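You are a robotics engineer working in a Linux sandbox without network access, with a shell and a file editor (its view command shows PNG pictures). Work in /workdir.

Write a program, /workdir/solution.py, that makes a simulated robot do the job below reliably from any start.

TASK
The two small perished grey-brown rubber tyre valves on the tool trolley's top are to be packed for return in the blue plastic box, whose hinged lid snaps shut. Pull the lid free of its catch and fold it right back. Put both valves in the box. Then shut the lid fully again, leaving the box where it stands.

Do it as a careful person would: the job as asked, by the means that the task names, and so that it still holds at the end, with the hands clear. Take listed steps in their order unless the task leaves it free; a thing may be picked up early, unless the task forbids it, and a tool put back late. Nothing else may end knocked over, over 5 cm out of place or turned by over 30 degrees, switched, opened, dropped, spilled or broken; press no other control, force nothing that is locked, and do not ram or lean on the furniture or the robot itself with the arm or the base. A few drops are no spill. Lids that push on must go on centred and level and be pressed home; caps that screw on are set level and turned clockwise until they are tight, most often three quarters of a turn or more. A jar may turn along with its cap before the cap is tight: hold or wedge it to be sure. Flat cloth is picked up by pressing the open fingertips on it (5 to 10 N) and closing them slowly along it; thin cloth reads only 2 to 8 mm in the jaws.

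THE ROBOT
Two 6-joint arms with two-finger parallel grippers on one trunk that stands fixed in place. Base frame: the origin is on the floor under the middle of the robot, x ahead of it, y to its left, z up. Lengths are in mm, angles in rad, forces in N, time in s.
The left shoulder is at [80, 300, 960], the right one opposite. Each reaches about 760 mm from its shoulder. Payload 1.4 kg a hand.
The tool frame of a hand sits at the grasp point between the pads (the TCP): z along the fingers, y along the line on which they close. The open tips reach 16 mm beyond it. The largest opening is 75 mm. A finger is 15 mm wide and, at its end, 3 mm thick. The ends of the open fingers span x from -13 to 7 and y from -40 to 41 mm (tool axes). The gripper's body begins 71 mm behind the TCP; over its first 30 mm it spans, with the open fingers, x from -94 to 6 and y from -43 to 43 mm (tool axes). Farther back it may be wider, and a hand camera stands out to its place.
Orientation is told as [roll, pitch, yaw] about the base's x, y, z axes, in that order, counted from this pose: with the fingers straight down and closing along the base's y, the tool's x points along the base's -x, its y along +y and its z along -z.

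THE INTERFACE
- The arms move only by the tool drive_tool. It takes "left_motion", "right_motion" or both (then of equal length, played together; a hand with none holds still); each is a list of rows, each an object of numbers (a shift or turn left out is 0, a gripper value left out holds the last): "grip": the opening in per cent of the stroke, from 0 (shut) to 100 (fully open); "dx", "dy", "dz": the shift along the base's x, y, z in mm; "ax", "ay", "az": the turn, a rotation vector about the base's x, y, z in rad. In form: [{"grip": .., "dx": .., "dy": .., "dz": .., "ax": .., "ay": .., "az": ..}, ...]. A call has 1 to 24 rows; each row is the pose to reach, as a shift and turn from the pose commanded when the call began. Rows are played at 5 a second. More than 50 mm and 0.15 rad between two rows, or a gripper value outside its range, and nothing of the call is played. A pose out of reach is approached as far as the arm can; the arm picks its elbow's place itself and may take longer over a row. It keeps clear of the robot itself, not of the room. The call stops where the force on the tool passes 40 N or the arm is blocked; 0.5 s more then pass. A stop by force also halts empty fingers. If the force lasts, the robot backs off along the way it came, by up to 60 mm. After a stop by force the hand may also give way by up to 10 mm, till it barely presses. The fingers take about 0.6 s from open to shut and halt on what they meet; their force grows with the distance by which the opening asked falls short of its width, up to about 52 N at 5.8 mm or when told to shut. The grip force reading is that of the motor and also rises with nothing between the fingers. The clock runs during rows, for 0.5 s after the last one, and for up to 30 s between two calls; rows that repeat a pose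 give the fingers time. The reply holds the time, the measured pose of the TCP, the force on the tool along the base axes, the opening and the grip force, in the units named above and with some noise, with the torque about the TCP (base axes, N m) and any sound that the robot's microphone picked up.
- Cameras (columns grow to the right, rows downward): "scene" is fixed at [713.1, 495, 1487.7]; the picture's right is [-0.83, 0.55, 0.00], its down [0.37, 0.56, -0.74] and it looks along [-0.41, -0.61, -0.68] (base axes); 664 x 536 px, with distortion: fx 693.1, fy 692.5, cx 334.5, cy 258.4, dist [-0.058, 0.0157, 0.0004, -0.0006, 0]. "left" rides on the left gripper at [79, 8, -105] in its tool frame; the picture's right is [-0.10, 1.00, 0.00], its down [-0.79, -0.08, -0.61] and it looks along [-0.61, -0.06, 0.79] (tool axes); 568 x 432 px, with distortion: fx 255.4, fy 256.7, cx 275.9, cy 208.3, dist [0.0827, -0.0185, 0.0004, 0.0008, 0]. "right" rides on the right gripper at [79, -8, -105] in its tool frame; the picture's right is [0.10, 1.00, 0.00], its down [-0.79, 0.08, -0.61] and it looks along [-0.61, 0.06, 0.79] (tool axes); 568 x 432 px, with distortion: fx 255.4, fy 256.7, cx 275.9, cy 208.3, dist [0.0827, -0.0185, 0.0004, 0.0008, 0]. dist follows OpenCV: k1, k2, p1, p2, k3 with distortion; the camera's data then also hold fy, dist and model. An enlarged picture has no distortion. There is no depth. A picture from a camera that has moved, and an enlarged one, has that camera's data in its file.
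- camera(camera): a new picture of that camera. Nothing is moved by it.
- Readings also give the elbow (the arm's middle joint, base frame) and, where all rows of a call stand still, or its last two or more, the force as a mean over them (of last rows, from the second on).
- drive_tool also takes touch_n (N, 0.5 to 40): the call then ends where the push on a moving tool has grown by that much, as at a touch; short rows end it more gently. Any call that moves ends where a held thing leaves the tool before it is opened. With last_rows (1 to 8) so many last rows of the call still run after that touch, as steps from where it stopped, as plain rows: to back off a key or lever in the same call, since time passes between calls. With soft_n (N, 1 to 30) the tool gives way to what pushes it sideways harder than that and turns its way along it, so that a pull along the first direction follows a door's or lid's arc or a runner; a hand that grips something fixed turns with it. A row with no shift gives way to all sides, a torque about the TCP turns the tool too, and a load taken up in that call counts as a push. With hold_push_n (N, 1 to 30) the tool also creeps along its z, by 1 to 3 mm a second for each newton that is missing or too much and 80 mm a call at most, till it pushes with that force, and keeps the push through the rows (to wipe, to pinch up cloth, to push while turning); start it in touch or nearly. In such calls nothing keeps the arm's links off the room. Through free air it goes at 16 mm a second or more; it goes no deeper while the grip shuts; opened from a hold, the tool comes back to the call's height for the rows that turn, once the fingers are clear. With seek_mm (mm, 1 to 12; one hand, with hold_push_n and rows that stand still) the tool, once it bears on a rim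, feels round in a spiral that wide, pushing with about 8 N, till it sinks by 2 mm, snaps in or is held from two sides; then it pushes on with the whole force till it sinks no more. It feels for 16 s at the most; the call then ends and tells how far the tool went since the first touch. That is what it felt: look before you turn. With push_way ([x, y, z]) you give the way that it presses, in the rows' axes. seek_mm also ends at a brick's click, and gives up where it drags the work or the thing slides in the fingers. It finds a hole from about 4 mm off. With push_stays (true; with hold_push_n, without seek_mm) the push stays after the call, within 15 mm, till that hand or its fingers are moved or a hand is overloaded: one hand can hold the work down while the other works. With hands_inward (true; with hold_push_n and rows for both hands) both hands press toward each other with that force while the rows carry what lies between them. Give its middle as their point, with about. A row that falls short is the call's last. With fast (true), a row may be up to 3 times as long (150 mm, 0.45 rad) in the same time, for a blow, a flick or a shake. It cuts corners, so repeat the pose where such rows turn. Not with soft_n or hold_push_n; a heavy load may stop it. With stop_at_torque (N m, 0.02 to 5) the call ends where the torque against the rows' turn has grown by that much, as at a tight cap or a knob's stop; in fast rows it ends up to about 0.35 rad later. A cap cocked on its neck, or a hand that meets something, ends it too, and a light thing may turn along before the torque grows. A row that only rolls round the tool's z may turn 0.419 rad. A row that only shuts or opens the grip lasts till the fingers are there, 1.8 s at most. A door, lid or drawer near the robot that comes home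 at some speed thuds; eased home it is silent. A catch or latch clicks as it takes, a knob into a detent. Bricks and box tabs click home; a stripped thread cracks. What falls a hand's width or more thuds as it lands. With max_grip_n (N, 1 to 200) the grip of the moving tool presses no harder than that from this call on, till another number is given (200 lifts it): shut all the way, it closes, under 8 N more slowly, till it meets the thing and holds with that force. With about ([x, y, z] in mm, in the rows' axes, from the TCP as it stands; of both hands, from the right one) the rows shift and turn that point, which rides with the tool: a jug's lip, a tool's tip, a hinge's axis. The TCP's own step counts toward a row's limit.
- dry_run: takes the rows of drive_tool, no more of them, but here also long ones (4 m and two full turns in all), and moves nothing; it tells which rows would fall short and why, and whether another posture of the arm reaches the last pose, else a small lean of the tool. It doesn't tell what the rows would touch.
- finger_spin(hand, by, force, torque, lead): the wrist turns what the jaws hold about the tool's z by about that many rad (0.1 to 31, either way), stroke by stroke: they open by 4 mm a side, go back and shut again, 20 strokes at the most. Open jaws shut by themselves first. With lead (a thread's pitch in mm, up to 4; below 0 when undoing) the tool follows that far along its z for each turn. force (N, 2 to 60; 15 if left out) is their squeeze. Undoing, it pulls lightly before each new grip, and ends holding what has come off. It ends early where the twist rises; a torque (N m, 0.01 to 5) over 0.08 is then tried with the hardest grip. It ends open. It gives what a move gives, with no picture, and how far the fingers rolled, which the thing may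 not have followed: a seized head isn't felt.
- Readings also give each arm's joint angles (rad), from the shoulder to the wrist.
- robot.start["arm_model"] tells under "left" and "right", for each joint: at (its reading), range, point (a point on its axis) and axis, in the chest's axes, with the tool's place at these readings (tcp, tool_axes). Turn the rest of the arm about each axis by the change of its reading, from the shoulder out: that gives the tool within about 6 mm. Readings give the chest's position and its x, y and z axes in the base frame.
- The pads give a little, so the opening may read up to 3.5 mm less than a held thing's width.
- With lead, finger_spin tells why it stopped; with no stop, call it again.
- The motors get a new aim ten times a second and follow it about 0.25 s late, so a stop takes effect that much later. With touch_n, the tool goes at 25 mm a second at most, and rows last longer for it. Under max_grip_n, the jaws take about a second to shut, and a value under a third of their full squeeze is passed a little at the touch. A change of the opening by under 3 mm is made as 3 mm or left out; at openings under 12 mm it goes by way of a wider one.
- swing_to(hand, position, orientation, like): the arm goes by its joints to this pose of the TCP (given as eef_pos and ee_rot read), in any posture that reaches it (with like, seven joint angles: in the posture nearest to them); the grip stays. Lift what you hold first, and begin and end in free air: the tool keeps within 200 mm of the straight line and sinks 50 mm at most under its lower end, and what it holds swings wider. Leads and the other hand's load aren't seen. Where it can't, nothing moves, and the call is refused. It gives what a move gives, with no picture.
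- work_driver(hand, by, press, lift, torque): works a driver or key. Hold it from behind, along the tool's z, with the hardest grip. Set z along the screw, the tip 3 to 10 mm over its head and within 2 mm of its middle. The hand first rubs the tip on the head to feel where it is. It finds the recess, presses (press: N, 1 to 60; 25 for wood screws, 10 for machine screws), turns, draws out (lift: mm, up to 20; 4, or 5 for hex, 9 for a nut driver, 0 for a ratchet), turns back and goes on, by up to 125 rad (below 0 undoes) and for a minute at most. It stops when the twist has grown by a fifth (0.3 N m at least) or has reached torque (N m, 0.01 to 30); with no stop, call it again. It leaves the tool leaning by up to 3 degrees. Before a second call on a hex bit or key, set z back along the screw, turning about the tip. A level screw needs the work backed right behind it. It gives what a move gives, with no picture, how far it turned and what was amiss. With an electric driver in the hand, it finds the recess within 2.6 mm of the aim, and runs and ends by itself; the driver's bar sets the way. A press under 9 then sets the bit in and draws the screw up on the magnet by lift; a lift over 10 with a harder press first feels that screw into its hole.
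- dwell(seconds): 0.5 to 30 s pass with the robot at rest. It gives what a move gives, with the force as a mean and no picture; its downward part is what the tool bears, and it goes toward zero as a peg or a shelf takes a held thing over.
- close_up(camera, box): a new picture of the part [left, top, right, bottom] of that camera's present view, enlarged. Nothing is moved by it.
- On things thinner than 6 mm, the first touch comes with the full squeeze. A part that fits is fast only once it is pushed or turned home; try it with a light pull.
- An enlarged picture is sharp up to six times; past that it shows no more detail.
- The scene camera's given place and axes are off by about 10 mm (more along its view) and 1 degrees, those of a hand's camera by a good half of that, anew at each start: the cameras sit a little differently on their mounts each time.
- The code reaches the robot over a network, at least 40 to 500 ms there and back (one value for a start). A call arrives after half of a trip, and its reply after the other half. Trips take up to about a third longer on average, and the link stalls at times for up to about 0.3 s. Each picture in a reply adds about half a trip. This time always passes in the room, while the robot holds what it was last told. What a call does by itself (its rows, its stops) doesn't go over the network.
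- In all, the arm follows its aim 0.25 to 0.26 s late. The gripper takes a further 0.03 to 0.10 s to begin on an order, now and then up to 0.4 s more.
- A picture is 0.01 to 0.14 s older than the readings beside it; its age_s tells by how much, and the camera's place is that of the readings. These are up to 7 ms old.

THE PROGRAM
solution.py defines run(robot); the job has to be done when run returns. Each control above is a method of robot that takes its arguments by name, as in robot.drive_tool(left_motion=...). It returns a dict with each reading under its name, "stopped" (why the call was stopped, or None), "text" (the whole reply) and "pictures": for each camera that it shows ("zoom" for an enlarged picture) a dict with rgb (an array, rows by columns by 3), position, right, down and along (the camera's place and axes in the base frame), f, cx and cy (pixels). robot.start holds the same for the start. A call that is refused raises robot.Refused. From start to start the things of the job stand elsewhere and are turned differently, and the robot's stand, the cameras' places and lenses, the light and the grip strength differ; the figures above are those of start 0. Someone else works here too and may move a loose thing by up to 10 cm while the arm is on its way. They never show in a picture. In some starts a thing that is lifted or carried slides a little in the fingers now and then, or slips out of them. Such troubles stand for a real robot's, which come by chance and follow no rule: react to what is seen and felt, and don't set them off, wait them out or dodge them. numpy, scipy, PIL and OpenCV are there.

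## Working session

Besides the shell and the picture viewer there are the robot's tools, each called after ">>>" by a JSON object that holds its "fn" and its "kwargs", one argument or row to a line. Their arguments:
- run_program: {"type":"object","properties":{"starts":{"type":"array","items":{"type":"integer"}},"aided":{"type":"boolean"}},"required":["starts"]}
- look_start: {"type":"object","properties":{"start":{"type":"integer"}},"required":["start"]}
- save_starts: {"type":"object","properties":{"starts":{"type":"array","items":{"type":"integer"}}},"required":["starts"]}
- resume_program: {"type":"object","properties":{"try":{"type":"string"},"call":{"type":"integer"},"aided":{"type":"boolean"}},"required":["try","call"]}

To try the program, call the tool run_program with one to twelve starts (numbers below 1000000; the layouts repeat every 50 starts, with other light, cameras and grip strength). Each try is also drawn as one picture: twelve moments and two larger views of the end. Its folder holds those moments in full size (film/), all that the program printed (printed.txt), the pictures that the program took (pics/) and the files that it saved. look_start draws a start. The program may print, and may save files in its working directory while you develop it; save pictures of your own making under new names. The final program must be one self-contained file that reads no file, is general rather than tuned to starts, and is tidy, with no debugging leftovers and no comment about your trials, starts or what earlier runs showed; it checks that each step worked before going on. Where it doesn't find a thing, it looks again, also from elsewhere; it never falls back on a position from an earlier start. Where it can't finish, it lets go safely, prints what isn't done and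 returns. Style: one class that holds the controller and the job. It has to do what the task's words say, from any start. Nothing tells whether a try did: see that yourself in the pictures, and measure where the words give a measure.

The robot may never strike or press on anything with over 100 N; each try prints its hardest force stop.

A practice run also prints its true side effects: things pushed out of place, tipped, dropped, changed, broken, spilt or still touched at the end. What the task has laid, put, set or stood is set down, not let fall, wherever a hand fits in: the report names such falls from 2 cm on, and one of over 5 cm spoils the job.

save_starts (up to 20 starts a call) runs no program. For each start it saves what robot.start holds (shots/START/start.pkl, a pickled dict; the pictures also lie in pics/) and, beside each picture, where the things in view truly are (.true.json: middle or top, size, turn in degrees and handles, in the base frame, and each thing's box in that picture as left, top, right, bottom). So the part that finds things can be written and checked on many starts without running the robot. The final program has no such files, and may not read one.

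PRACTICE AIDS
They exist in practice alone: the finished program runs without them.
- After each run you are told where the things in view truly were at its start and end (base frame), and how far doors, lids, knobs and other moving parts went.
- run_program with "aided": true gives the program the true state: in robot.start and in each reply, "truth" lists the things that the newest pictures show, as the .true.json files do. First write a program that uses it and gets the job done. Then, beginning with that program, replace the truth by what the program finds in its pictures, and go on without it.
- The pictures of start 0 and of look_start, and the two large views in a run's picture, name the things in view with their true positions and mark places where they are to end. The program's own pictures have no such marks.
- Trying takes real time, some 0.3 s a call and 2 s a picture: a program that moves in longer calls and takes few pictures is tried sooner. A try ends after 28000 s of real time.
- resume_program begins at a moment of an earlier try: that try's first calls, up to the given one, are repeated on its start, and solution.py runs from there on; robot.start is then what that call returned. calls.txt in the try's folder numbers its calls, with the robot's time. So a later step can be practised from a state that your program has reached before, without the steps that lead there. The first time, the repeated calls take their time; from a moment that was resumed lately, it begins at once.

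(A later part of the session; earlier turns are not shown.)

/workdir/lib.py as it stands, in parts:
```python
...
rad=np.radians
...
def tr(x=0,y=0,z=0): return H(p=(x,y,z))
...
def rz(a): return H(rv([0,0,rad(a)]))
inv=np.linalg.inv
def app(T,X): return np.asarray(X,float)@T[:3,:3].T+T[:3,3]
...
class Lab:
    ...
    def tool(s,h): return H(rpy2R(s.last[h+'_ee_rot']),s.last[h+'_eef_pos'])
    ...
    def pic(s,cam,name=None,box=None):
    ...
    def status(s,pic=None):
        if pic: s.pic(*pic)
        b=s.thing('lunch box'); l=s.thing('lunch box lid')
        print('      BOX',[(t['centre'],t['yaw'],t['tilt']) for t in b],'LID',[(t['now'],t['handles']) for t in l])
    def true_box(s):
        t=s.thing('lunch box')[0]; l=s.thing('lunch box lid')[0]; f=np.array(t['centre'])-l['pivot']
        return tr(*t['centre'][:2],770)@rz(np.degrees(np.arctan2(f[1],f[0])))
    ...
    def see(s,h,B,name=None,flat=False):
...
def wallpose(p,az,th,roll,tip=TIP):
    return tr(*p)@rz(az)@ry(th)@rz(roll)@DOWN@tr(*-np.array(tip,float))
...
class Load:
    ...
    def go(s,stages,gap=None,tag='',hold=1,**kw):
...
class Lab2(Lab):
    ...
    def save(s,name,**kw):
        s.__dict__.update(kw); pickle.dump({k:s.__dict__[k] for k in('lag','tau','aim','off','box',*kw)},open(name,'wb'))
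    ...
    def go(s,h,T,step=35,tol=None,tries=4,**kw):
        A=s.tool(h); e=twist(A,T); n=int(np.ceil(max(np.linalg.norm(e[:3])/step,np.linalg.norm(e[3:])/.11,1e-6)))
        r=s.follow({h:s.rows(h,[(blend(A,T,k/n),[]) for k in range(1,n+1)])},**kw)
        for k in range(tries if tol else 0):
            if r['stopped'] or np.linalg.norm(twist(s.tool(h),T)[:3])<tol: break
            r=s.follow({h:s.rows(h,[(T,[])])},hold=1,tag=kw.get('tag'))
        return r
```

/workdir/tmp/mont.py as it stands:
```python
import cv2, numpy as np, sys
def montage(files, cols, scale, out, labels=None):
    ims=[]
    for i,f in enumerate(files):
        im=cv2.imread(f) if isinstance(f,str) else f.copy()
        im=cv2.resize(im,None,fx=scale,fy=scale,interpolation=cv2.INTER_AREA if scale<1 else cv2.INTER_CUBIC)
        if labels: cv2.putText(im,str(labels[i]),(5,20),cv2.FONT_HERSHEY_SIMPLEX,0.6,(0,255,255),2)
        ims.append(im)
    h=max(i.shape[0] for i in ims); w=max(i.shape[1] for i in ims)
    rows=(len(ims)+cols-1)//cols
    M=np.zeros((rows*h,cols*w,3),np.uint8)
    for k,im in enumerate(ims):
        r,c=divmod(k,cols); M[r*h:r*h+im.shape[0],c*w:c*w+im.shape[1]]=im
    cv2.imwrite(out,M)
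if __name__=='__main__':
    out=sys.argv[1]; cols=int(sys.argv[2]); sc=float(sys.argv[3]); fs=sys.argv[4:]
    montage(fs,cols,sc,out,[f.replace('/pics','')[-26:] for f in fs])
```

```bash
cd /workdir && ls runs | tail -8 && ls runs/034_start25 runs/034_start25/pics | head -50 && cat tmp/tab.py && python tmp/tab.py | head -40
```

```text
027_start25
028_start25
029_start25
030_start25
031_start25
032_start25
033_start25
034_start25
runs/034_start25:
calls.txt
film
film.png
log.pkl
o1.pkl
o1.png
o2.pkl
o2.png
o3.pkl
o3.png
o4.pkl
o4.png
pics
printed.txt
solution.py

runs/034_start25/pics:
072_right.json
072_right.png
075_right.json
075_right.png
077_right.json
077_right.png
087_right.json
087_right.png
091_scene.json
091_scene.png
092_zoom.json
092_zoom.png
import json,pickle,numpy as np,glob,os
for s in sorted(int(os.path.basename(p)) for p in glob.glob('shots/*')):
    T={}
    for c in ['scene','left','right']:
        for t in json.load(open(f'shots/{s}/pics/000_{c}.true.json'))['things']:
            T.setdefault(t['name'],{})[tuple(t['centre'])]=t
    d=pickle.load(open(f'shots/{s}/start.pkl','rb'))
    b=list(T['lunch box'].values())[0]; l=list(T['lunch box lid'].values())[0]
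    h=np.array(l['handles'][0]); p=np.array(l['pivot']); c=np.array(b['centre'])
    fd=np.degrees(np.arctan2(*(h-p)[[1,0]]))
    print(s,'box',b['centre'],b['size'],'yaw',b['yaw'],'front dir %.0f'%fd,'h-p %.0f %.0f'%(np.hypot(*(h-p)[:2]),(h-p)[2]),'pz',p[2],l['shut_open'],'|',[(v['centre'],v['yaw']) for v in T.get('perished snap-in valve',{}).values()],'bottle',[v['centre'] for v in T.get('leak finder bottle',{}).values()], 'drawer',[ (v['centre'],v['axis']) for v in T.get('sockets drawer',{}).values()], [k for k in T if k not in('lunch box','lunch box lid','perished snap-in valve','leak finder bottle','sockets drawer','spanners drawer','paste brush')])
0 box [470.0, 139.0, 791.0] [210.0, 138.0, 43.0] yaw 2.0 front dir -88 h-p 143 6 pz 814.0 [0.0, 105.0] | [([523.0, -150.0, 779.0], -133.0), ([523.0, -199.0, 779.0], -172.0)] bottle [[520.0, -295.0, 865.0]] drawer [([488.0, -5.0, 676.0], [-1.0, 0.0, 0.0])] []
1 box [454.0, 84.0, 791.0] [210.0, 138.0, 43.0] yaw -63.0 front dir -153 h-p 143 6 pz 814.0 [0.0, 105.0] | [([523.0, -150.0, 779.0], -133.0), ([523.0, -199.0, 779.0], -172.0)] bottle [[520.0, -295.0, 865.0]] drawer [([488.0, -5.0, 676.0], [-1.0, 0.0, 0.0])] ['fire hose nozzle']
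2 box [491.0, 165.0, 791.0] [210.0, 138.0, 43.0] yaw 161.0 front dir 71 h-p 143 6 pz 814.0 [0.0, 105.0] | [([473.0, -150.0, 779.0], -133.0), ([473.0, -199.0, 779.0], -172.0)] bottle [[470.0, -295.0, 865.0]] drawer [([438.0, -5.0, 676.0], [-1.0, 0.0, 0.0])] ['long tyre lever']
3 box [459.0, 206.0, 791.0] [210.0, 138.0, 43.0] yaw 53.0 front dir -36 h-p 143 6 pz 814.0 [0.0, 105.0] | [([523.0, -100.0, 779.0], -133.0), ([523.0, -149.0, 779.0], -172.0)] bottle [[520.0, -245.0, 865.0]] drawer [([488.0, 45.0, 676.0], [-1.0, 0.0, 0.0])] ['long tyre lever']
4 box [470.0, 191.0, 791.0] [210.0, 138.0, 43.0] yaw 155.0 front dir 65 h-p 142 6 pz 814.0 [0.0, 105.0] | [([523.0, -100.0, 779.0], -133.0), ([523.0, -149.0, 779.0], -172.0)] bottle [[520.0, -245.0, 865.0]] drawer [([488.0, 45.0, 676.0], [-1.0, 0.0, 0.0])] ['fire hose nozzle', 'long tyre lever']
5 box [543.0, 117.0, 791.0] [210.0, 138.0, 43.0] yaw -87.0 front dir -177 h-p 143 6 pz 814.0 [0.0, 105.0] | [([573.0, -100.0, 779.0], -133.0), ([573.0, -149.0, 779.0], -172.0)] bottle [[570.0, -245.0, 865.0]] drawer [([538.0, 45.0, 676.0], [-1.0, 0.0, 0.0])] []
6 box [517.0, 154.0, 791.0] [210.0, 138.0, 43.0] yaw 151.0 front dir 61 h-p 143 6 pz 814.0 [0.0, 105.0] | [([523.0, -150.0, 779.0], -133.0), ([523.0, -199.0, 779.0], -172.0)] bottle [[520.0, -295.0, 865.0]] drawer [([488.0, -5.0, 676.0], [-1.0, 0.0, 0.0])] []
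7 box [475.0, 206.0, 791.0] [210.0, 138.0, 43.0] yaw 78.0 front dir -12 h-p 142 6 pz 814.0 [0.0, 105.0] | [([523.0, -100.0, 779.0], -133.0), ([523.0, -149.0, 779.0], -172.0)] bottle [[520.0, -245.0, 865.0]] drawer [([488.0, 45.0, 676.0], [-1.0, 0.0, 0.0])] ['long tyre lever']
8 box [472.0, 192.0, 791.0] [210.0, 138.0, 43.0] yaw 128.0 front dir 38 h-p 143 6 pz 814.0 [0.0, 105.0] | [([523.0, -150.0, 779.0], -133.0), ([523.0, -199.0, 779.0], -172.0)] bottle [[520.0, -295.0, 865.0]] drawer [([488.0, -5.0, 676.0], [-1.0, 0.0, 0.0])] ['fire hose nozzle']
9 box [585.0, 200.0, 791.0] [210.0, 138.0, 43.0] yaw -122.0 front dir 148 h-p 143 6 pz 814.0 [0.0, 105.0] | [([523.0, -100.0, 779.0], -133.0), ([523.0, -149.0, 779.0], -172.0)] bottle [[520.0, -245.0, 865.0]] drawer [([488.0, 45.0, 676.0], [-1.0, 0.0, 0.0])] ['long tyre lever']
10 box [477.0, 30.0, 791.0] [210.0, 138.0, 43.0] yaw -91.0 front dir 178 h-p 143 6 pz 814.0 [0.0, 105.0] | [([573.0, -150.0, 779.0], -133.0), ([573.0, -199.0, 779.0], -172.0)] bottle [[570.0, -295.0, 865.0]] drawer [([538.0, -5.0, 676.0], [-1.0, 0.0, 0.0])] []
11 box [610.0, 172.0, 791.0] [210.0, 138.0, 43.0] yaw -8.0 front dir -97 h-p 142 6 pz 814.0 [0.0, 105.0] | [([573.0, -100.0, 779.0], -133.0), ([573.0, -149.0, 779.0], -172.0)] bottle [[570.0, -245.0, 865.0]] drawer [([538.0, 45.0, 676.0], [-1.0, 0.0, 0.0])] []
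12 box [563.0, 186.0, 791.0] [210.0, 138.0, 43.0] yaw 55.0 front dir -35 h-p 142 6 pz 814.0 [0.0, 105.0] | [([573.0, -150.0, 779.0], -133.0), ([573.0, -199.0, 779.0], -172.0)] bottle [[570.0, -295.0, 865.0]] drawer [([538.0, -5.0, 676.0], [-1.0, 0.0, 0.0])] []
13 box [403.0, 54.0, 791.0] [210.0, 138.0, 43.0] yaw -118.0 front dir 153 h-p 143 6 pz 814.0 [0.0, 105.0] | [([473.0, -150.0, 779.0], -133.0), ([473.0, -199.0, 779.0], -172.0)] bottle [[470.0, -295.0, 865.0]] drawer [([438.0, -5.0, 676.0], [-1.0, 0.0, 0.0])] ['long tyre lever']
14 box [484.0, 193.0, 791.0] [210.0, 138.0, 43.0] yaw 64.0 front dir -26 h-p 143 6 pz 814.0 [0.0, 105.0] | [([523.0, -100.0, 779.0], -133.0), ([523.0, -149.0, 779.0], -172.0)] bottle [[520.0, -245.0, 865.0]] drawer [([488.0, 45.0, 676.0], [-1.0, 0.0, 0.0])] ['long tyre lever']
15 box [470.0, 234.0, 791.0] [210.0, 138.0, 43.0] yaw 171.0 front dir 81 h-p 143 6 pz 814.0 [0.0, 105.0] | [([523.0, -100.0, 779.0], -133.0), ([523.0, -149.0, 779.0], -172.0)] bottle [[520.0, -245.0, 865.0]] drawer [([488.0, 45.0, 676.0], [-1.0, 0.0, 0.0])] ['long tyre lever']
16 box [460.0, 110.0, 791.0] [210.0, 138.0, 43.0] yaw 95.0 front dir 6 h-p 144 6 pz 814.0 [0.0, 105.0] | [([473.0, -50.0, 779.0], -133.0), ([473.0, -99.0, 779.0], -172.0)] bottle [[470.0, -195.0, 865.0]] drawer [([438.0, 95.0, 676.0], [-1.0, 0.0, 0.0])] ['long tyre lever', 'fire hose door', 'valves drawer']
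17 box [498.0, 49.0, 791.0] [210.0, 138.0, 43.0] yaw 112.0 front dir 22 h-p 144 6 pz 814.0 [0.0, 105.0] | [([523.0, -150.0, 779.0], -133.0), ([523.0, -199.0, 779.0], -172.0)] bottle [[520.0, -295.0, 865.0]] drawer [([488.0, -5.0, 676.0], [-1.0, 0.0, 0.0])] []
18 box [468.0, 127.0, 791.0] [210.0, 138.0, 43.0] yaw -161.0 front dir 109 h-p 143 6 pz 814.0 [0.0, 105.0] | [([523.0, -150.0, 779.0], -133.0), ([523.0, -199.0, 779.0], -172.0)] bottle [[520.0, -295.0, 865.0]] drawer [([488.0, -5.0, 676.0], [-1.0, 0.0, 0.0])] []
19 box [444.0, 74.0, 791.0] [210.0, 138.0, 43.0] yaw -107.0 front dir 163 h-p 143 6 pz 814.0 [0.0, 105.0] | [([523.0, -100.0, 779.0], -133.0), ([523.0, -149.0, 779.0], -172.0)] bottle [[520.0, -245.0, 865.0]] drawer [([488.0, 45.0, 676.0], [-1.0, 0.0, 0.0])] ['long tyre lever']
20 box [515.0, 19.0, 791.0] [210.0, 138.0, 43.0] yaw 98.0 front dir 8 h-p 143 6 pz 814.0 [0.0, 105.0] | [([573.0, -150.0, 779.0], -133.0), ([573.0, -199.0, 779.0], -172.0)] bottle [[570.0, -295.0, 865.0]] drawer [([538.0, -5.0, 676.0], [-1.0, 0.0, 0.0])] []
21 box [504.0, 229.0, 791.0] [210.0, 138.0, 43.0] yaw 0.0 front dir -90 h-p 143 6 pz 814.0 [0.0, 105.0] | [([523.0, -100.0, 779.0], -133.0), ([523.0, -149.0, 779.0], -172.0)] bottle [[520.0, -245.0, 865.0]] drawer [([488.0, 45.0, 676.0], [-1.0, 0.0, 0.0])] ['long tyre lever']
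22 box [479.0, 278.0, 791.0] [210.0, 138.0, 43.0] yaw -45.0 front dir -135 h-p 143 6 pz 814.0 [0.0, 105.0] | [([473.0, -50.0, 779.0], -133.0), ([473.0, -99.0, 779.0], -172.0)] bottle [[470.0, -195.0, 865.0]] drawer [([438.0, 95.0, 676.0], [-1.0, 0.0, 0.0])] ['long tyre lever', 'fire hose door', 'valves drawer']
23 box [520.0, 241.0, 791.0] [210.0, 138.0, 43.0] yaw 124.0 front dir 34 h-p 143 6 pz 814.0 [0.0, 105.0] | [([523.0, -100.0, 779.0], -133.0), ([523.0, -149.0, 779.0], -172.0)] bottle [[520.0, -245.0, 865.0]] drawer [([488.0, 45.0, 676.0], [-1.0, 0.0, 0.0])] ['long tyre lever']
24 box [527.0, 235.0, 791.0] [210.0, 138.0, 43.0] yaw -10.0 front dir -100 h-p 143 6 pz 814.0 [0.0, 105.0] | [([473.0, -50.0, 779.0], -133.0), ([473.0, -99.0, 779.0], -172.0)] bottle [[470.0, -195.0, 865.0]] drawer [([438.0, 95.0, 676.0], [-1.0, 0.0, 0.0])] ['long tyre lever', 'fire hose door']
25 box [461.0, 170.0, 791.0] [210.0, 138.0, 43.0] yaw -20.0 front dir -110 h-p 143 6 pz 814.0 [0.0, 105.0] | [([473.0, -100.0, 779.0], -133.0), ([473.0, -149.0, 779.0], -172.0)] bottle [[470.0, -245.0, 865.0]] drawer [([438.0, 45.0, 676.0], [-1.0, 0.0, 0.0])] ['fire hose nozzle', 'long tyre lever']
26 box [444.0, 197.0, 791.0] [210.0, 138.0, 43.0] yaw -112.0 front dir 158 h-p 143 6 pz 814.0 [0.0, 105.0] | [([473.0, -50.0, 779.0], -133.0), ([473.0, -99.0, 779.0], -172.0)] bottle [[470.0, -195.0, 865.0]] drawer [([438.0, 95.0, 676.0], [-1.0, 0.0, 0.0])] ['long tyre lever', 'fire hose door', 'valves drawer']
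27 box [608.0, 145.0, 791.0] [210.0, 138.0, 43.0] yaw -91.0 front dir 179 h-p 143 6 pz 814.0 [0.0, 105.0] | [([573.0, -150.0, 779.0], -133.0), ([573.0, -199.0, 779.0], -172.0)] bottle [[570.0, -295.0, 865.0]] drawer [([538.0, -5.0, 676.0], [-1.0, 0.0, 0.0])] ['fire hose nozzle']
28 box [525.0, 117.0, 791.0] [210.0, 138.0, 43.0] yaw 5.0 front dir -84 h-p 144 6 pz 814.0 [0.0, 105.0] | [([473.0, -150.0, 779.0], -133.0), ([473.0, -199.0, 779.0], -172.0)] bottle [[470.0, -295.0, 865.0]] drawer [([438.0, -5.0, 676.0], [-1.0, 0.0, 0.0])] ['long tyre lever']
29 box [623.0, 205.0, 791.0] [210.0, 138.0, 43.0] yaw 48.0 front dir -42 h-p 143 6 pz 814.0 [0.0, 105.0] | [([573.0, -100.0, 779.0], -133.0), ([573.0, -149.0, 779.0], -172.0)] bottle [[570.0, -245.0, 865.0]] drawer [([538.0, 45.0, 676.0], [-1.0, 0.0, 0.0])] []
```

View /workdir/start0/pics/000_scene.png

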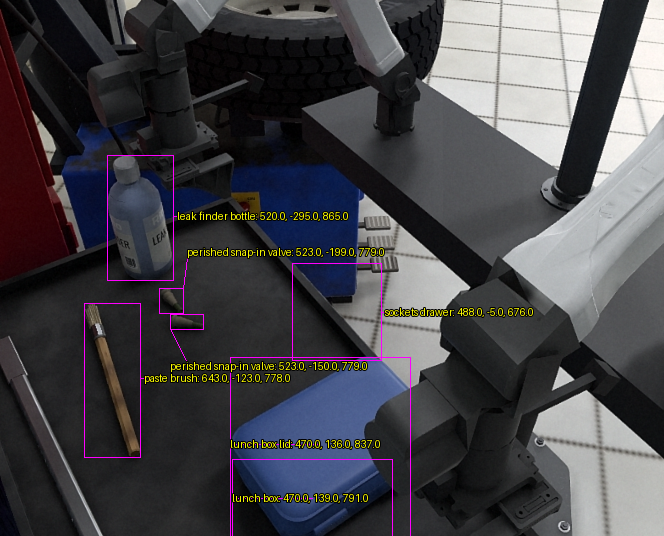

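```bash
cd /workdir && tail -12 runs/034_start25/printed.txt && tail -5 runs/034_start25/calls.txt && cat runs/031_start25/solution.py && cat > solution.py <<'E'
import sys; sys.path.insert(0,'/workdir')
from lib import *
def run(robot):
    s=Lab2(robot,'/workdir/tmp/s34.pkl'); h='left'; g='right'; C=s.C@tr(-23,0,0)@rz(2)
    s.status(('right','a0')); print('tip',app(inv(C)@s.tool(g),[2,0,16]))
    W=lambda x,z,th:C@wallpose([x,0,z],0,th,90,(2,0,16))
    s.go(g,W(150,70,62),tol=2)
    B=s.see(g,C,'a1'); print(inv(C)@B, s.true_box())
    s.go(g,W(80,35,66),tol=1.5); s.pic(g,'a2'); s.status()
    s.go(g,W(68,35,66),tol=1.5); s.pic(g,'a3'); s.status()
    for z in(45,55,65):
        s.go(g,W(68,z,66),tol=1.5); s.pic(g,'b%d'%z); s.status()
    s.go(g,W(45,62,66),tol=1.5); s.pic(g,'a4'); s.status()
    for a in(25,40,55,70,85,95,105):
        s.go(g,W(-71+115*np.cos(rad(a)),44+115*np.sin(rad(a)),70),tol=3); s.status(('scene','c%d'%a))
    s.go(g,W(0,200,60),tol=3); s.status((g,'d'))
    s.save('/workdir/tmp/s35.pkl',C=C)
E
```

```text
      BOX [([467.0, 176.0, 806.0], -18.0, 12)] LID [(5.9, [[449.0, 119.0, 864.0]])]
  [3] shut r off [-9.5  6.2  4.4] [ 0.4 -0.6  2.5] F [-7.2, -8.0, 3.3] gap 0.0 43.3
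  [3] shut l off [-6.2  6.9 -0.5] [1.3 1.3 1.4] F [2.6, 4.4, 24.1] gap 0.0 38.6
[]
      BOX [([447.0, 185.0, 806.0], -15.0, 14)] LID [(2.4, [[431.0, 127.0, 858.0]])]
  [5] down r off [-8.1  1.6  7.2] [ 1.2 -0.3  2.6] F [-1.4, -5.3, -3.4] gap 0.0 43.7
  [6] down r off [-5.7  1.3  2.6] [ 0.7 -0.   1.8] F [-3.9, -7.3, -3.5] gap 0.0 43.1
  [7] down r off [3.3 0.9 5.9] [ 0.6 -1.1 -0.2] F [-2.1, -5.8, -2.9] gap 0.0 43.2
  [8] off r off [-0.4 -2.2  0.8] [-0.2 -0.1  0.2] F [-3.7, -2.2, 2.3] gap 0.0 43.4
  [8] off l off [-0.9  4.7  4.7] [0.5 0.4 0.8] F [-7.4, 1.8, 3.6] gap 0.0 38.7
      BOX [([446.0, 190.0, 792.0], -18.0, 0)] LID [(2.6, [[425.0, 121.0, 827.0]])]
      BOX [([446.0, 188.0, 792.0], -18.0, 0)] LID [(2.6, [[424.0, 120.0, 827.0]])]
68 81.0 s camera
69 82.9 s drive_tool
70 84.7 s drive_tool
71 85.0 s camera
72 85.5 s close_up
import sys; sys.path.insert(0,'/workdir')
from lib import *
def run(robot):
    s=Lab2(robot); h='left'; g='right'; B,C,s.off=pickle.load(open('/workdir/tmp/state25.pkl','rb'))
    log=pickle.load(open('/workdir/runs/028_start25/log.pkl','rb'))
    for l in log: s.aim[l[0]]=l[2]
    P0=tr(0,0,-2)@s.tool(h); pp=app(P0,TIP); n=C[:3,0]; up=np.array([0,0,1.])
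    peg=lambda P,Hh:(P0,[(pp,Hh*n-P*up)])
    s.act({h:[peg(P,0) for P in(0,5,10,15,20,25)]},tag='peg')
    tip=lambda:app(inv(C)@s.tool(g),[2,-s.gap(g)/2,16])
    def work(x,z,th,Hh,V,gp=0):
        T=C@wallpose([x,0,z],0,th,90,(2,-gp/2,16)); return T,[(app(T,[2,-gp/2,16]),-Hh*n+V*up)]
    s.go(g,work(78,25,70,0,0)[0],gap=0,tol=1.2,tag='near')
    s.act({g:[work(x,25,70,0,0) for x in(74,70,66,62,58)]},tag='in'); print(tip())
    for Hh in(3,6,8): s.act({g:[work(tip()[0],25,70,Hh,0)]},hold=1,tag='H'); print(tip())
    s.pic(g,'r4'); s.status()
    for k in range(1,5):
        s.act({g:[work(tip()[0]-1,25+30*k/4,70+16*k/4,8,1.5)]},hold=1,tag='lift'); print(tip())
    s.act({g:[work(tip()[0],55,86,8,1.5)]},hold=1,tag='lift'); print(tip())
    s.pic(g,'r5'); s.status()
    s.save('/workdir/tmp/s25b.pkl',C=C,P0=P0)
```

>>> {"fn": "resume_program", "kwargs": {
  "try": "034_start25",
  "call": 72,
  "aided": true
}}

```text
start 25: the program ran to its end; ended at 150 s after 62 calls; force stops 0; side effects: lunch box was pushed out of place; lunch box lid is still touched; picture: runs/035_start25/film.png
truly, at the start (base frame, mm): lunch box lid middle [460.0, 167.0, 837.0], turned to -0.0 degrees (shut 0.0, open 105.0); perished snap-in valve middle [473.0, -100.0, 779.0], turned -133.0 degrees; perished snap-in valve middle [473.0, -149.0, 779.0], turned -172.0 degrees; leak finder bottle middle [470.0, -245.0, 865.0], turned -110.0 degrees; lunch box middle [461.0, 170.0, 791.0], turned -20.0 degrees; sockets drawer middle [438.0, 45.0, 676.0], slid to 0.0 (shut 0.0, open 349.0); fire hose nozzle middle [620.0, -465.0, 975.0], turned -90.0 degrees; paste brush middle [593.0, -73.0, 778.0], turned -98.0 degrees; spanners drawer middle [438.0, 45.0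, 601.0], slid to 0.0 (shut 0.0, open 349.0); long tyre lever middle [690.0, 45.0, 777.0], turned -88.0 degrees
truly, at the end (base frame, mm): lunch box lid middle [481.0, 340.0, 880.0], turned to 104.8 degrees (shut 0.0, open 105.0); perished snap-in valve middle [473.0, -100.0, 779.0], turned -133.0 degrees; lunch box top [462.0, 230.0, 774.0], turned -10.0 degrees; perished snap-in valve middle [473.0, -149.0, 779.0], turned -172.0 degrees; lunch box middle [462.0, 230.0, 792.0], turned -10.0 degrees; sockets drawer middle [438.0, 45.0, 676.0], slid to 0.0 (shut 0.0, open 349.0); long tyre lever middle [690.0, 45.0, 777.0], turned -88.0 degrees; paste brush middle [593.0, -73.0, 778.0], turned -98.0 degrees; spanners drawer middle [438.0, 45.0, 601.0], slid to 0.0 (shut 0.0, open 349.0); found parts drawer middle [712.0, 624.0, 1081.0], slid to 0.0 (shut 0.0, open 120.0); green air seal drawer middle [712.0, 624.0, 1147.0], slid to -0.0 (shut 0.0, open 120.0); leak finder bottle middle [470.0, -245.0, 865.0], turned -110.0 degrees
truly, parts that move: lunch box lid turns from 0 (shut) to 105 (open) degrees: -0 at the start, -0 to 104.9 on the way, 104.8 at the end; sockets drawer slides from 0 (shut) to 349 (open) mm: 0 at the start, 0 to 0 on the way, 0 at the end; spanners drawer slides from 0 (shut) to 349 (open) mm: 0 at the start, 0 to 0 on the way, 0 at the end; valves drawer slides from 0 (shut) to 349 (open) mm: 0 at the start, 0 to 0 on the way, 0 at the end; found parts drawer slides from 0 (shut) to 120 (open) mm: 0 at the start, 0 to 0 on the way, 0 at the end; green air seal drawer slides from 0 (shut) to 120 (open) mm: -0 at the start, -0 to -0 on the way, -0 at the end
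      BOX [([446.0, 188.0, 792.0], -18.0, 0)] LID [(2.6, [[424.0, 120.0, 827.0]])]
tip [104.19  -3.75  27.01]
   see a1 res 0.10 n 199 box [434.05 183.41 776.79] [  -0.35   -2.52 -108.87] tips [127.51  22.64  60.15] [127.51  22.64  60.15] z [-0.9  -0.01 -0.43]
[[  1.     0.01  -0.04  24.86]
 [ -0.01   1.    -0.01 -26.66]
 [  0.04   0.01   1.     3.33]
 [  0.     0.     0.     1.  ]] [[ -0.3    0.96   0.   446.  ]
 [ -0.96  -0.3    0.   188.  ]
 [  0.     0.     1.   770.  ]
 [  0.     0.     0.     1.  ]]
      BOX [([446.0, 190.0, 792.0], -17.0, 0)] LID [(2.6, [[425.0, 122.0, 827.0]])]
      BOX [([449.0, 198.0, 792.0], -16.0, 0)] LID [(2.6, [[429.0, 130.0, 827.0]])]
      BOX [([450.0, 199.0, 792.0], -16.0, 0)] LID [(2.6, [[430.0, 131.0, 827.0]])]
      BOX [([450.0, 200.0, 792.0], -16.0, 0)] LID [(4.1, [[430.0, 131.0, 831.0]])]
      BOX [([450.0, 200.0, 792.0], -16.0, 0)] LID [(9.2, [[432.0, 133.0, 843.0]])]
      BOX [([456.0, 219.0, 792.0], -12.0, 0)] LID [(6.8, [[442.0, 151.0, 837.0]])]
      BOX [([457.0, 223.0, 792.0], -12.0, 0)] LID [(19.6, [[443.0, 163.0, 868.0]])]
      BOX [([459.0, 228.0, 792.0], -11.0, 0)] LID [(31.7, [[450.0, 181.0, 895.0]])]
      BOX [([461.0, 231.0, 792.0], -10.0, 0)] LID [(42.1, [[455.0, 201.0, 915.0]])]
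      BOX [([461.0, 231.0, 792.0], -10.0, 0)] LID [(53.0, [[459.0, 221.0, 932.0]])]
      BOX [([461.0, 231.0, 792.0], -10.0, 0)] LID [(63.0, [[463.0, 242.0, 945.0]])]
      BOX [([461.0, 231.0, 792.0], -10.0, 0)] LID [(71.7, [[467.0, 262.0, 952.0]])]
      BOX [([462.0, 230.0, 792.0], -10.0, 0)] LID [(104.9, [[482.0, 342.0, 951.0]])]
      BOX [([462.0, 230.0, 792.0], -10.0, 0)] LID [(104.8, [[482.0, 342.0, 951.0]])]
```

```bash
cd /workdir && cd runs/035_start25 && python ../../tmp/mont.py ../../tmp/m.png 3 0.9 a0.png a1.png a2.png b65.png a4.png c25.png c70.png c105.png d.png
```

```text
(no output)
```

View /workdir/tmp/m.png

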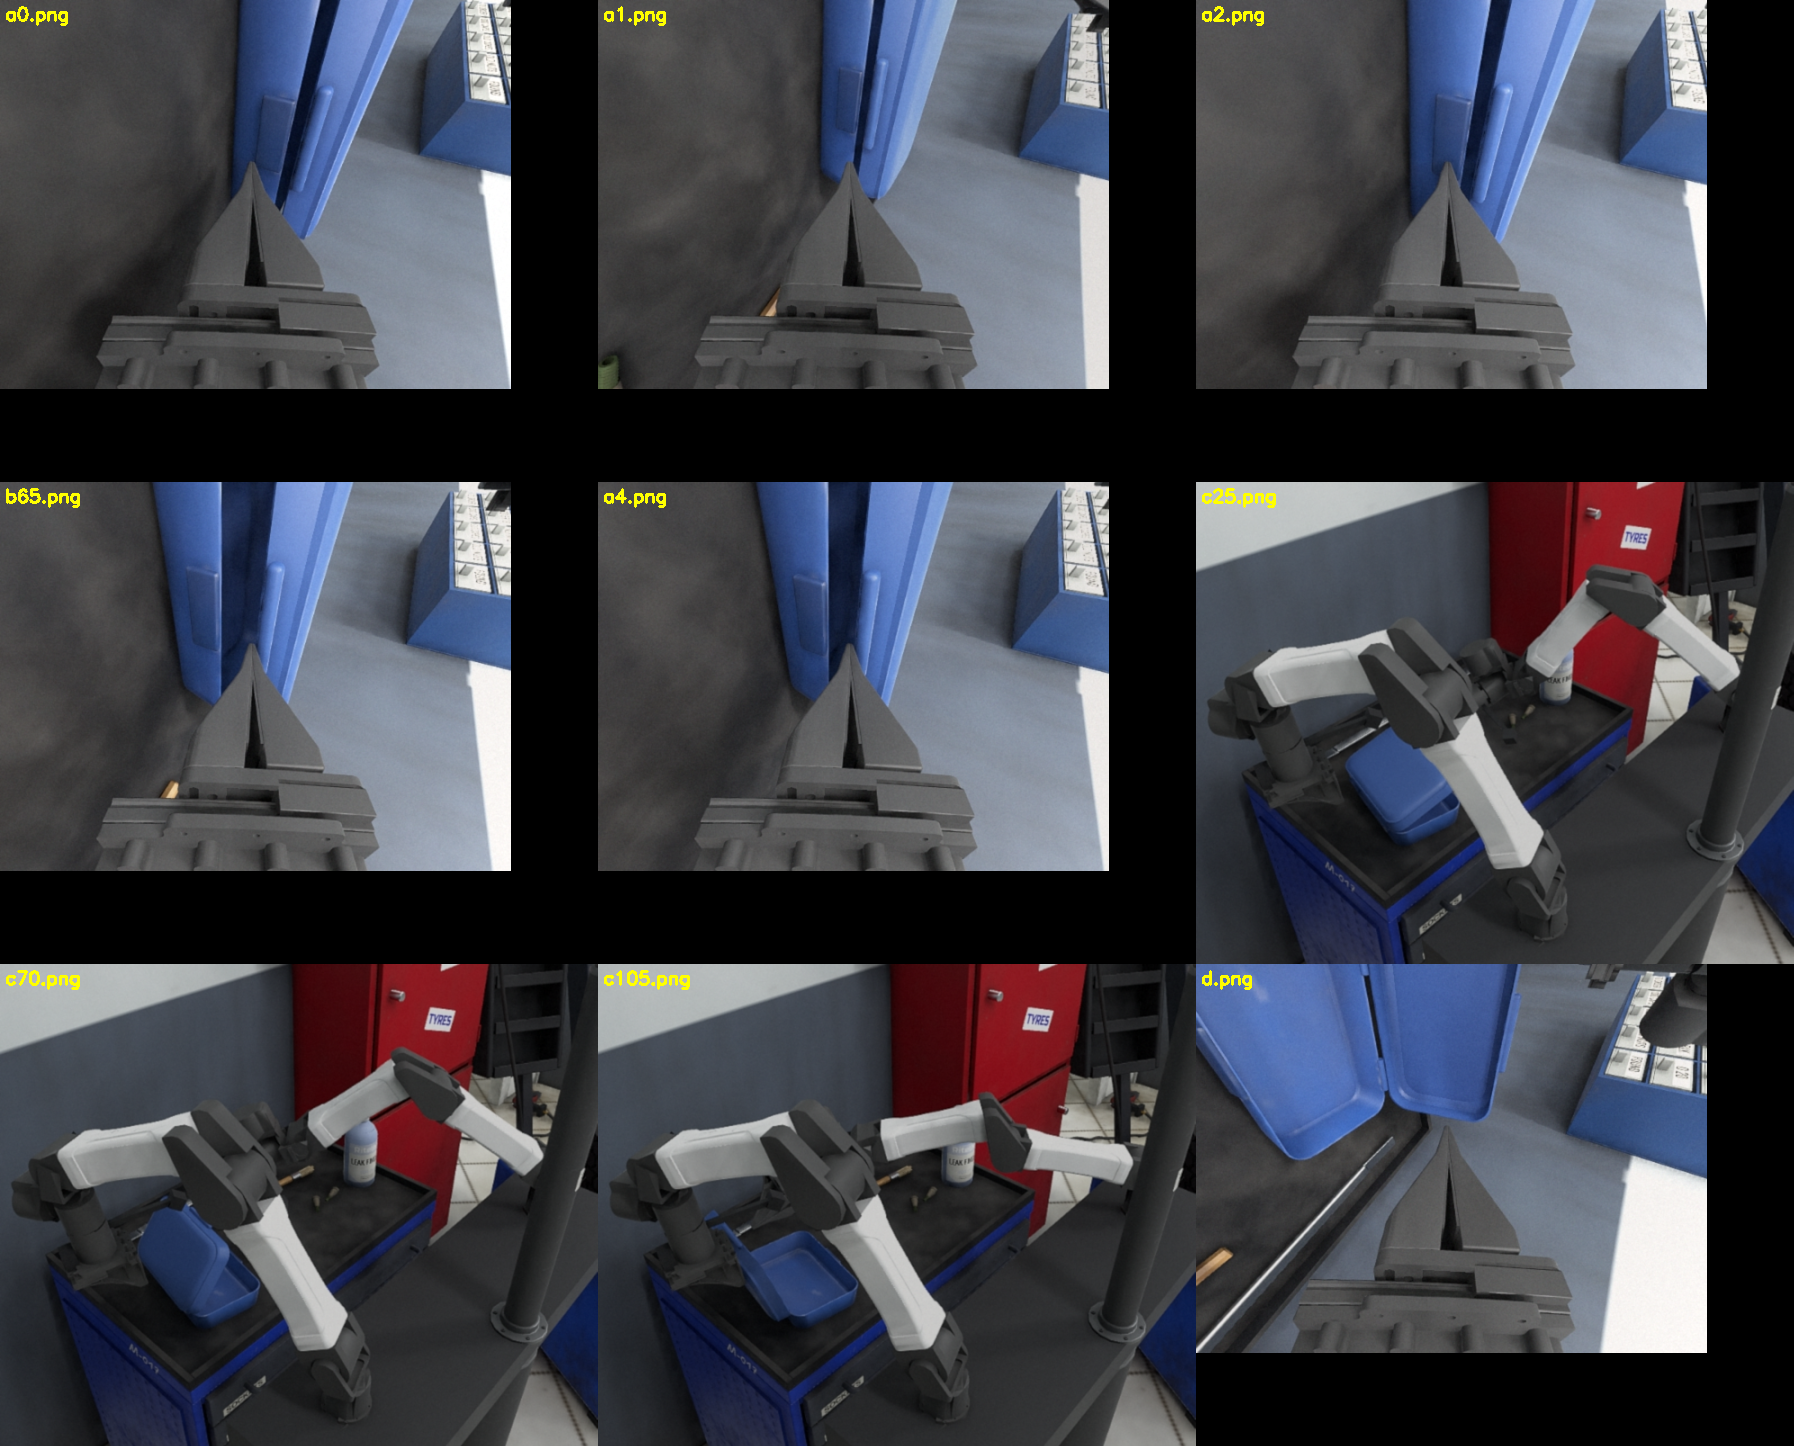

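```bash
cd /workdir && for r in 029 030 031 032 033; do echo "=== $r"; cat runs/${r}_start25/printed.txt | cut -c1-170; done; cat runs/032_start25/solution.py runs/033_start25/solution.py
```

```text
=== 029
   peg l off [-0.7  1.6 -1.3] [0.86 0.54 0.33] F [-0.6, -1.3, 19.8] gap 43.7 0.1
   in r off [-0.46  0.95  9.28] [ 0.56 -1.01  0.37] F [-1.9, -2.4, 2.6] gap 17.9 0.1
   see r3 res 0.18 n 209 box [460.84 183.39 773.08] [  -0.82   -0.07 -110.51] tips [75.71 -5.22 46.51] [80.08 -4.94 29.16] z [-0.97 -0.01 -0.24]
      BOX [([464.0, 176.0, 792.0], -19.0, 0)] LID [(-0.0, [[440.0, 109.0, 821.0]])]
   lift r off [-1.45  0.98 15.05] [ 1.34 -1.24  0.43] F [-6.5, -6.4, 4.8] gap 18.2 0.0
      BOX [([464.0, 177.0, 798.0], -20.0, 6)] LID [(0.0, [[440.0, 113.0, 835.0]])]
      BOX [([464.0, 177.0, 798.0], -20.0, 6)] LID [(0.0, [[440.0, 113.0, 835.0]])]
=== 030
  [1] peg l off [-1.1  0.6 -2.4] [0.8 0.4 0.2] F [0.3, -1.2, 21.2] gap 43.7 0.1
  [2] near r off [-0.7  0.2  0.1] [ 0.4 -0.   0.2] F [-0.3, -0.3, -2.5] gap 0.0 43.8
   see r3 res 0.22 n 218 box [430.37 188.01 773.09] [  -0.82   -0.08 -110.25] tips [78.37 24.84 27.69] [78.37 24.84 27.69] z [-0.94 -0.   -0.34]
  [4] in r off [2.6 3.1 3.1] [ 0.1 -0.4 -0.7] F [-4.2, -5.1, 0.1] gap 0.0 43.8
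   see r4 res 0.30 n 273 box [464.44 184.76 773.08] [  -0.82   -0.08 -112.04] tips [ 68.91 -34.43  29.66] [ 68.91 -34.43  29.66] z [-0.94 -0.02 -0.34]
      BOX [([464.0, 178.0, 792.0], -21.0, 0)] LID [(-0.0, [[438.0, 111.0, 821.0]])]
  [6] lift r off [ 4.3  3.8 11.7] [ 1.2 -1.5 -0.4] F [-3.8, -3.9, 2.7] gap 0.0 43.3
      BOX [([464.0, 175.0, 803.0], -20.0, 11)] LID [(-0.0, [[441.0, 114.0, 845.0]])]
=== 031
  [1] peg l off [-3.2  2.2 -4.5] [0.9 0.9 0.6] F [2.0, -0.8, 26.2] gap 43.7 0.1
  [2] near r off [-0.8  0.2 -0.5] [ 0.3 -0.1  0.1] F [-0.7, 0.6, -2.5] gap 0.0 43.8
  [3] in r off [-0.5 -2.1 -2.7] [-0.5  0.3  0.2] F [-4.7, -3.6, 5.0] gap 0.0 43.5
[60.21  0.17 22.14]
  [4] H r off [-1.2  2.1  2.1] [ 0.3 -0.7 -0.1] F [2.5, 0.9, -4.5] gap 0.0 43.8
[58.62 -1.81 27.16]
  [5] H r off [-1.2  1.3 -0.2] [ 0.2 -0.5 -0.2] F [-4.6, -5.4, 1.9] gap 0.0 43.9
[57.8  -1.54 24.84]
  [6] H r off [-0.8  0.6  0.9] [ 0.1 -0.4 -0.3] F [-1.7, -4.1, -4.4] gap 0.0 44.4
[57.47 -0.91 25.92]
      BOX [([464.0, 179.0, 792.0], -20.0, 0)] LID [(-0.0, [[439.0, 111.0, 821.0]])]
  [8] lift r off [-1.3 -1.4  0.2] [-0.1  0.1 -0.4] F [-2.1, -7.3, 1.5] gap 0.0 43.3
[58.19 -0.63 32.7 ]
  [9] lift r off [ 0.2 -0.6 -4.5] [-1.   0.7 -0.5] F [-5.0, -8.5, 1.8] gap 0.0 44.1
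[57.75  0.56 35.23]
  [10] lift r off [ 0.9 -1.2 -0.2] [-0.6  0.7 -0.2] F [-6.0, -8.6, 0.5] gap 0.0 43.9
[57.61  1.31 47.14]
  [11] lift r off [ 1.2 -0.6  5.1] [ 0.2 -0.3 -0.1] F [-5.5, -8.8, 3.2] gap 0.0 43.6
[56.77  1.31 60.23]
  [12] lift r off [ 1.3 -0.4  5.1] [ 0.2 -0.3 -0.1] F [-6.1, -9.1, 2.5] gap 0.0 43.7
[56.77  1.31 60.23]
      BOX [([464.0, 176.0, 806.0], -19.0, 11)] LID [(-0.0, [[443.0, 115.0, 848.0]])]
=== 032
  [2] H r off [ 1.9 -0.6  4.2] [ 0.5 -0.6 -0.1] F [-7.1, -10.5, 3.4] gap 0.0 43.8
  [2] H l off [-0.1 -2.1 -0. ] [-0.   0.4  0.1] F [1.0, 1.6, 24.7] gap 43.7 0.0
  [3] open r off [ 2.3 -1.1  1.2] [ 0.3 -0.4 -0.1] F [0.8, -6.8, -5.1] gap 8.1 0.8
8 8 [56.27  2.5  61.32] []
      BOX [([465.0, 176.0, 805.0], -19.0, 11)] LID [(-0.0, [[444.0, 115.0, 848.0]])]
  [6] H r off [ 3.4 -1.   3.3] [ 0.6 -0.4 -0.6] F [-0.3, -10.2, -3.8] gap 8.1 0.1
  [6] H l off [-0.2 -2.  -0.3] [-0.1  0.8  0.6] F [2.8, 3.9, 26.3] gap 43.7 0.0
  [7] open r off [ 3.4 -1.1  5.8] [ 0.7 -0.6 -0.5] F [0.7, -9.3, -4.5] gap 10.9 0.0
12 12 [55.14  3.59 66.65] []
      BOX [([466.0, 176.0, 808.0], -19.0, 13)] LID [(0.1, [[446.0, 116.0, 853.0]])]
  [10] H r off [ 3.5 -1.5  5. ] [ 0.8 -0.5 -0.7] F [-0.8, -11.1, 1.6] gap 11.2 0.0
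  [10] H l off [-0.4 -2.1 -0. ] [-0.2  0.9  0.7] F [1.4, 2.4, 25.3] gap 43.7 0.1
  [11] open r off [ 3.8 -1.   8.6] [ 0.8 -1.  -0.7] F [1.5, -8.8, -4.9] gap 16.1 0.3
12 16 [54.75  4.01 68.91] []
      BOX [([466.0, 176.0, 809.0], -18.0, 15)] LID [(2.6, [[448.0, 118.0, 862.0]])]
=== 033
  [6] in l off [-0.   2.2 -2.9] [0.3 0.3 0.4] F [7.7, 1.0, -1.4] gap 60.1 0.1
      BOX [([461.0, 169.0, 792.0], -20.0, 0)] LID [(-0.0, [[436.0, 102.0, 821.0]])]
[8] grip t=45.9 l pos [535.6, 220.3, 817.9] err [-0.3  1.7 -6.9] rot [0.1 0.8 0.2] F [7.8, -0.3, -0.6] T [-0.02, 0.05, 0.0] gap 0.0 gf 43.9 stop None
      BOX [([460.0, 169.0, 792.0], -20.0, 0)] LID [(-0.0, [[435.0, 102.0, 821.0]])]
import sys; sys.path.insert(0,'/workdir')
from lib import *
def run(robot):
    s=Lab2(robot,'/workdir/tmp/s31.pkl'); h='left'; g='right'; C=s.C; P0=s.tool(h)
    pp=app(P0,TIP); n=C[:3,0]; up=np.array([0,0,1.])
    peg=lambda P,Hh:(P0,[(pp,Hh*n-P*up)])
    tip=lambda:app(inv(C)@s.tool(g),[2,-s.gap(g)/2,16])
    def work(x,z,th,Hh,V,gp=0):
        T=C@wallpose([x,0,z],0,th,90,(2,-gp/2,16)); return T,[(app(T,[2,-gp/2,16]),-Hh*n+V*up)]
    gp=0
    for Hh,gn in((8,8),(12,12),(12,16),(16,20),(20,24),(25,28)):
        for k in range(2): r=s.act({g:[work(tip()[0],60,87,Hh,1.,gp)],h:[peg(25,.4*Hh)]},hold=1,tag='H' if k else None)
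        gp=gn; r=s.act({g:[work(tip()[0],60,87,Hh,1.,gp)]},gap=gp,hold=3,tag='open'); print(Hh,gp,tip(),[l for l in r['text'].split('\n') if 'sound' in l or 'click' in l])
        s.pic(g,'o%d'%gp); s.status()
        if s.thing('lunch box lid')[0]['now']>1: break
    s.save('/workdir/tmp/s25c.pkl',C=C,P0=P0)
import sys; sys.path.insert(0,'/workdir')
from lib import *
def run(robot):
    s=Lab2(robot); h='left'; g='right'; B,C,s.off=pickle.load(open('/workdir/tmp/state25.pkl','rb'))
    for l in pickle.load(open('/workdir/runs/028_start25/log.pkl','rb')): s.aim[l[0]]=l[2]
    s.go(g,tr(-15,-40,20)@s.tool(g))
    s.go(h,B@wallpose([-85,0,40],180,6,0),gap=60)
    s.go(h,B@wallpose([-80,58,36],180,5,0),tol=1.5); s.pic(h,'k0')
    s.go(h,B@wallpose([-65,58,36],180,5,0),step=5,tag='in'); s.pic(h,'k1'); s.status()
    s.shift(h,gap=0,hold=3,tag='grip'); s.pic(h,'k2'); s.status()
```

```bash
cd /workdir && python -c "
import pickle,numpy as np
np.set_printoptions(precision=3,suppress=True,linewidth=200)
for s in (0,25):
  d=pickle.load(open(f'shots/{s}/start.pkl','rb'))
  print(d.keys())
  for h in('left','right'):
    m=d['arm_model'][h]
    for k in m: print(h,k,np.array(m[k]).tolist() if not isinstance(m[k],str) else m[k])
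  print({k:(v if k!='rgb' else v.shape) for k,v in d['pictures']['left'].items()})
"; nproc; free -g | head -2
```

```text
dict_keys(['stopped', 'text', 'clock', 'left_eef_pos', 'left_ee_rot', 'left_wrist_force', 'left_torque', 'left_finger_gap', 'left_gripper_force', 'left_joint angles', 'left_elbow', 'right_eef_pos', 'right_ee_rot', 'right_wrist_force', 'right_torque', 'right_finger_gap', 'right_gripper_force', 'right_joint angles', 'right_elbow', 'chest position', 'chest axes', 'pictures', 'arm_model'])
left at [-0.00384, 0.46618, 0.0, 1.62717, 1.0458, 1.57882, -0.00401]
left range [[-2.58309, 3.01942], [-1.53589, 2.05949], [0.0, 0.0], [0.03491, 3.05433], [-1.53589, 1.53589], [0.03491, 3.10669], [-2.05949, 2.05949]]
left point [[60.0, 300.0, -40.9], [80.0, 300.1, 0.0], [80.0, 300.1, 0.0], [198.6, 300.5, 235.8], [440.9, 301.4, 165.6], [480.6, 301.6, 91.7], [441.2, 301.7, 56.3]]
left axis [[0.0, 0.0, -1.0], [-0.0038, 1.0, 0.0], [0.0, 0.0, 0.0], [-0.0038, 1.0, 0.0], [-0.0038, 1.0, 0.0], [1.0, 0.0038, 0.0026], [-0.0026, -0.008, 1.0]]
left slides [False, False, False, False, False, False, False]
left tcp [397.5, 302.8, -74.8]
left tool_axes [[-1.0, 0.0002, -0.0026], [0.0002, 1.0, 0.008], [0.0026, 0.008, -1.0]]
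right at [0.00541, 0.46757, 0.0, 1.62892, 1.04249, 1.57865, -0.00454]
right range [[-2.58309, 3.01942], [-1.53589, 2.05949], [0.0, 0.0], [0.03491, 3.05433], [-1.53589, 1.53589], [0.03491, 3.10669], [-2.05949, 2.05949]]
right point [[60.0, -300.0, -40.9], [80.0, -299.9, 0.0], [80.0, -299.9, 0.0], [199.0, -299.2, 235.7], [441.0, -297.9, 164.6], [480.7, -297.7, 90.7], [441.3, -298.2, 55.3]]
right axis [[0.0, 0.0, 1.0], [-0.0055, 1.0, 0.0], [0.0, 0.0, 0.0], [-0.0055, 1.0, 0.0], [-0.0055, 1.0, 0.0], [-1.0, -0.0055, -0.0025], [0.0026, -0.0079, -1.0]]
right slides [False, False, False, False, False, False, False]
right tcp [397.6, -299.7, -75.8]
right tool_axes [[-0.9999, -0.0101, -0.0025], [-0.0101, 0.9999, -0.0079], [0.0026, -0.0079, -1.0]]
{'position': array([318.1, 310.3, 989.7]), 'right': array([0.097, 0.995, 0.009]), 'down': array([ 0.785, -0.082,  0.613]), 'along': array([ 0.611, -0.052, -0.79 ]), 'f': 255.4, 'cx': 275.9, 'cy': 208.3, 'fy': 256.7, 'dist': array([ 0.083, -0.018,  0.   ,  0.001,  0.   ]), 'model': 'radial', 'age_s': 0.083, 'rgb': (432, 568, 3)}
dict_keys(['stopped', 'text', 'clock', 'left_eef_pos', 'left_ee_rot', 'left_wrist_force', 'left_torque', 'left_finger_gap', 'left_gripper_force', 'left_joint angles', 'left_elbow', 'right_eef_pos', 'right_ee_rot', 'right_wrist_force', 'right_torque', 'right_finger_gap', 'right_gripper_force', 'right_joint angles', 'right_elbow', 'chest position', 'chest axes', 'pictures', 'arm_model'])
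left at [0.00524, 0.46565, 0.0, 1.62804, 1.04563, 1.57813, -0.00524]
left range [[-2.58309, 3.01942], [-1.53589, 2.05949], [0.0, 0.0], [0.03491, 3.05433], [-1.53589, 1.53589], [0.03491, 3.10669], [-2.05949, 2.05949]]
left point [[60.0, 300.0, -40.9], [80.0, 299.9, 0.0], [80.0, 299.9, 0.0], [198.5, 299.3, 235.9], [440.7, 298.0, 165.6], [480.4, 297.8, 91.6], [441.0, 298.3, 56.3]]
left axis [[0.0, 0.0, -1.0], [0.0052, 1.0, 0.0], [0.0, 0.0, 0.0], [0.0052, 1.0, 0.0], [0.0052, 1.0, 0.0], [1.0, -0.0052, 0.0024], [-0.0024, -0.0072, 1.0]]
left slides [False, False, False, False, False, False, False]
left tcp [397.3, 299.7, -74.8]
left tool_axes [[-0.9999, 0.0105, -0.0023], [0.0105, 0.9999, 0.0073], [0.0024, 0.0072, -1.0]]
right at [-0.00454, 0.13806, 0.0, 2.06595, 0.93393, 1.56626, -0.00419]
right range [[-2.58309, 3.01942], [-1.53589, 2.05949], [0.0, 0.0], [0.03491, 3.05433], [-1.53589, 1.53589], [0.03491, 3.10669], [-2.05949, 2.05949]]
right point [[60.0, -300.0, -40.9], [80.0, -300.1, 0.0], [80.0, -300.1, 0.0], [116.3, -300.2, 261.5], [349.3, -301.3, 164.9], [389.1, -301.5, 91.0], [349.7, -301.2, 55.6]]
right axis [[0.0, 0.0, 1.0], [0.0046, 1.0, 0.0], [0.0, 0.0, 0.0], [0.0046, 1.0, 0.0], [0.0046, 1.0, 0.0], [-1.0, 0.0046, -0.0036], [0.0036, 0.0044, -1.0]]
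right slides [False, False, False, False, False, False, False]
right tcp [306.2, -300.6, -75.6]
right tool_axes [[-1.0, 0.0005, -0.0036], [0.0005, 1.0, 0.0044], [0.0036, 0.0044, -1.0]]
{'position': array([318.1, 308.2, 989.6]), 'right': array([0.108, 0.994, 0.009]), 'down': array([ 0.784, -0.091,  0.614]), 'along': array([ 0.611, -0.059, -0.789]), 'f': 255.4, 'cx': 275.9, 'cy': 208.3, 'fy': 256.7, 'dist': array([ 0.083, -0.018,  0.   ,  0.001,  0.   ]), 'model': 'radial', 'age_s': 0.035, 'rgb': (432, 568, 3)}
2
               total        used        free      shared  buff/cache   available
Mem:               3           0           3           0           0           3
```

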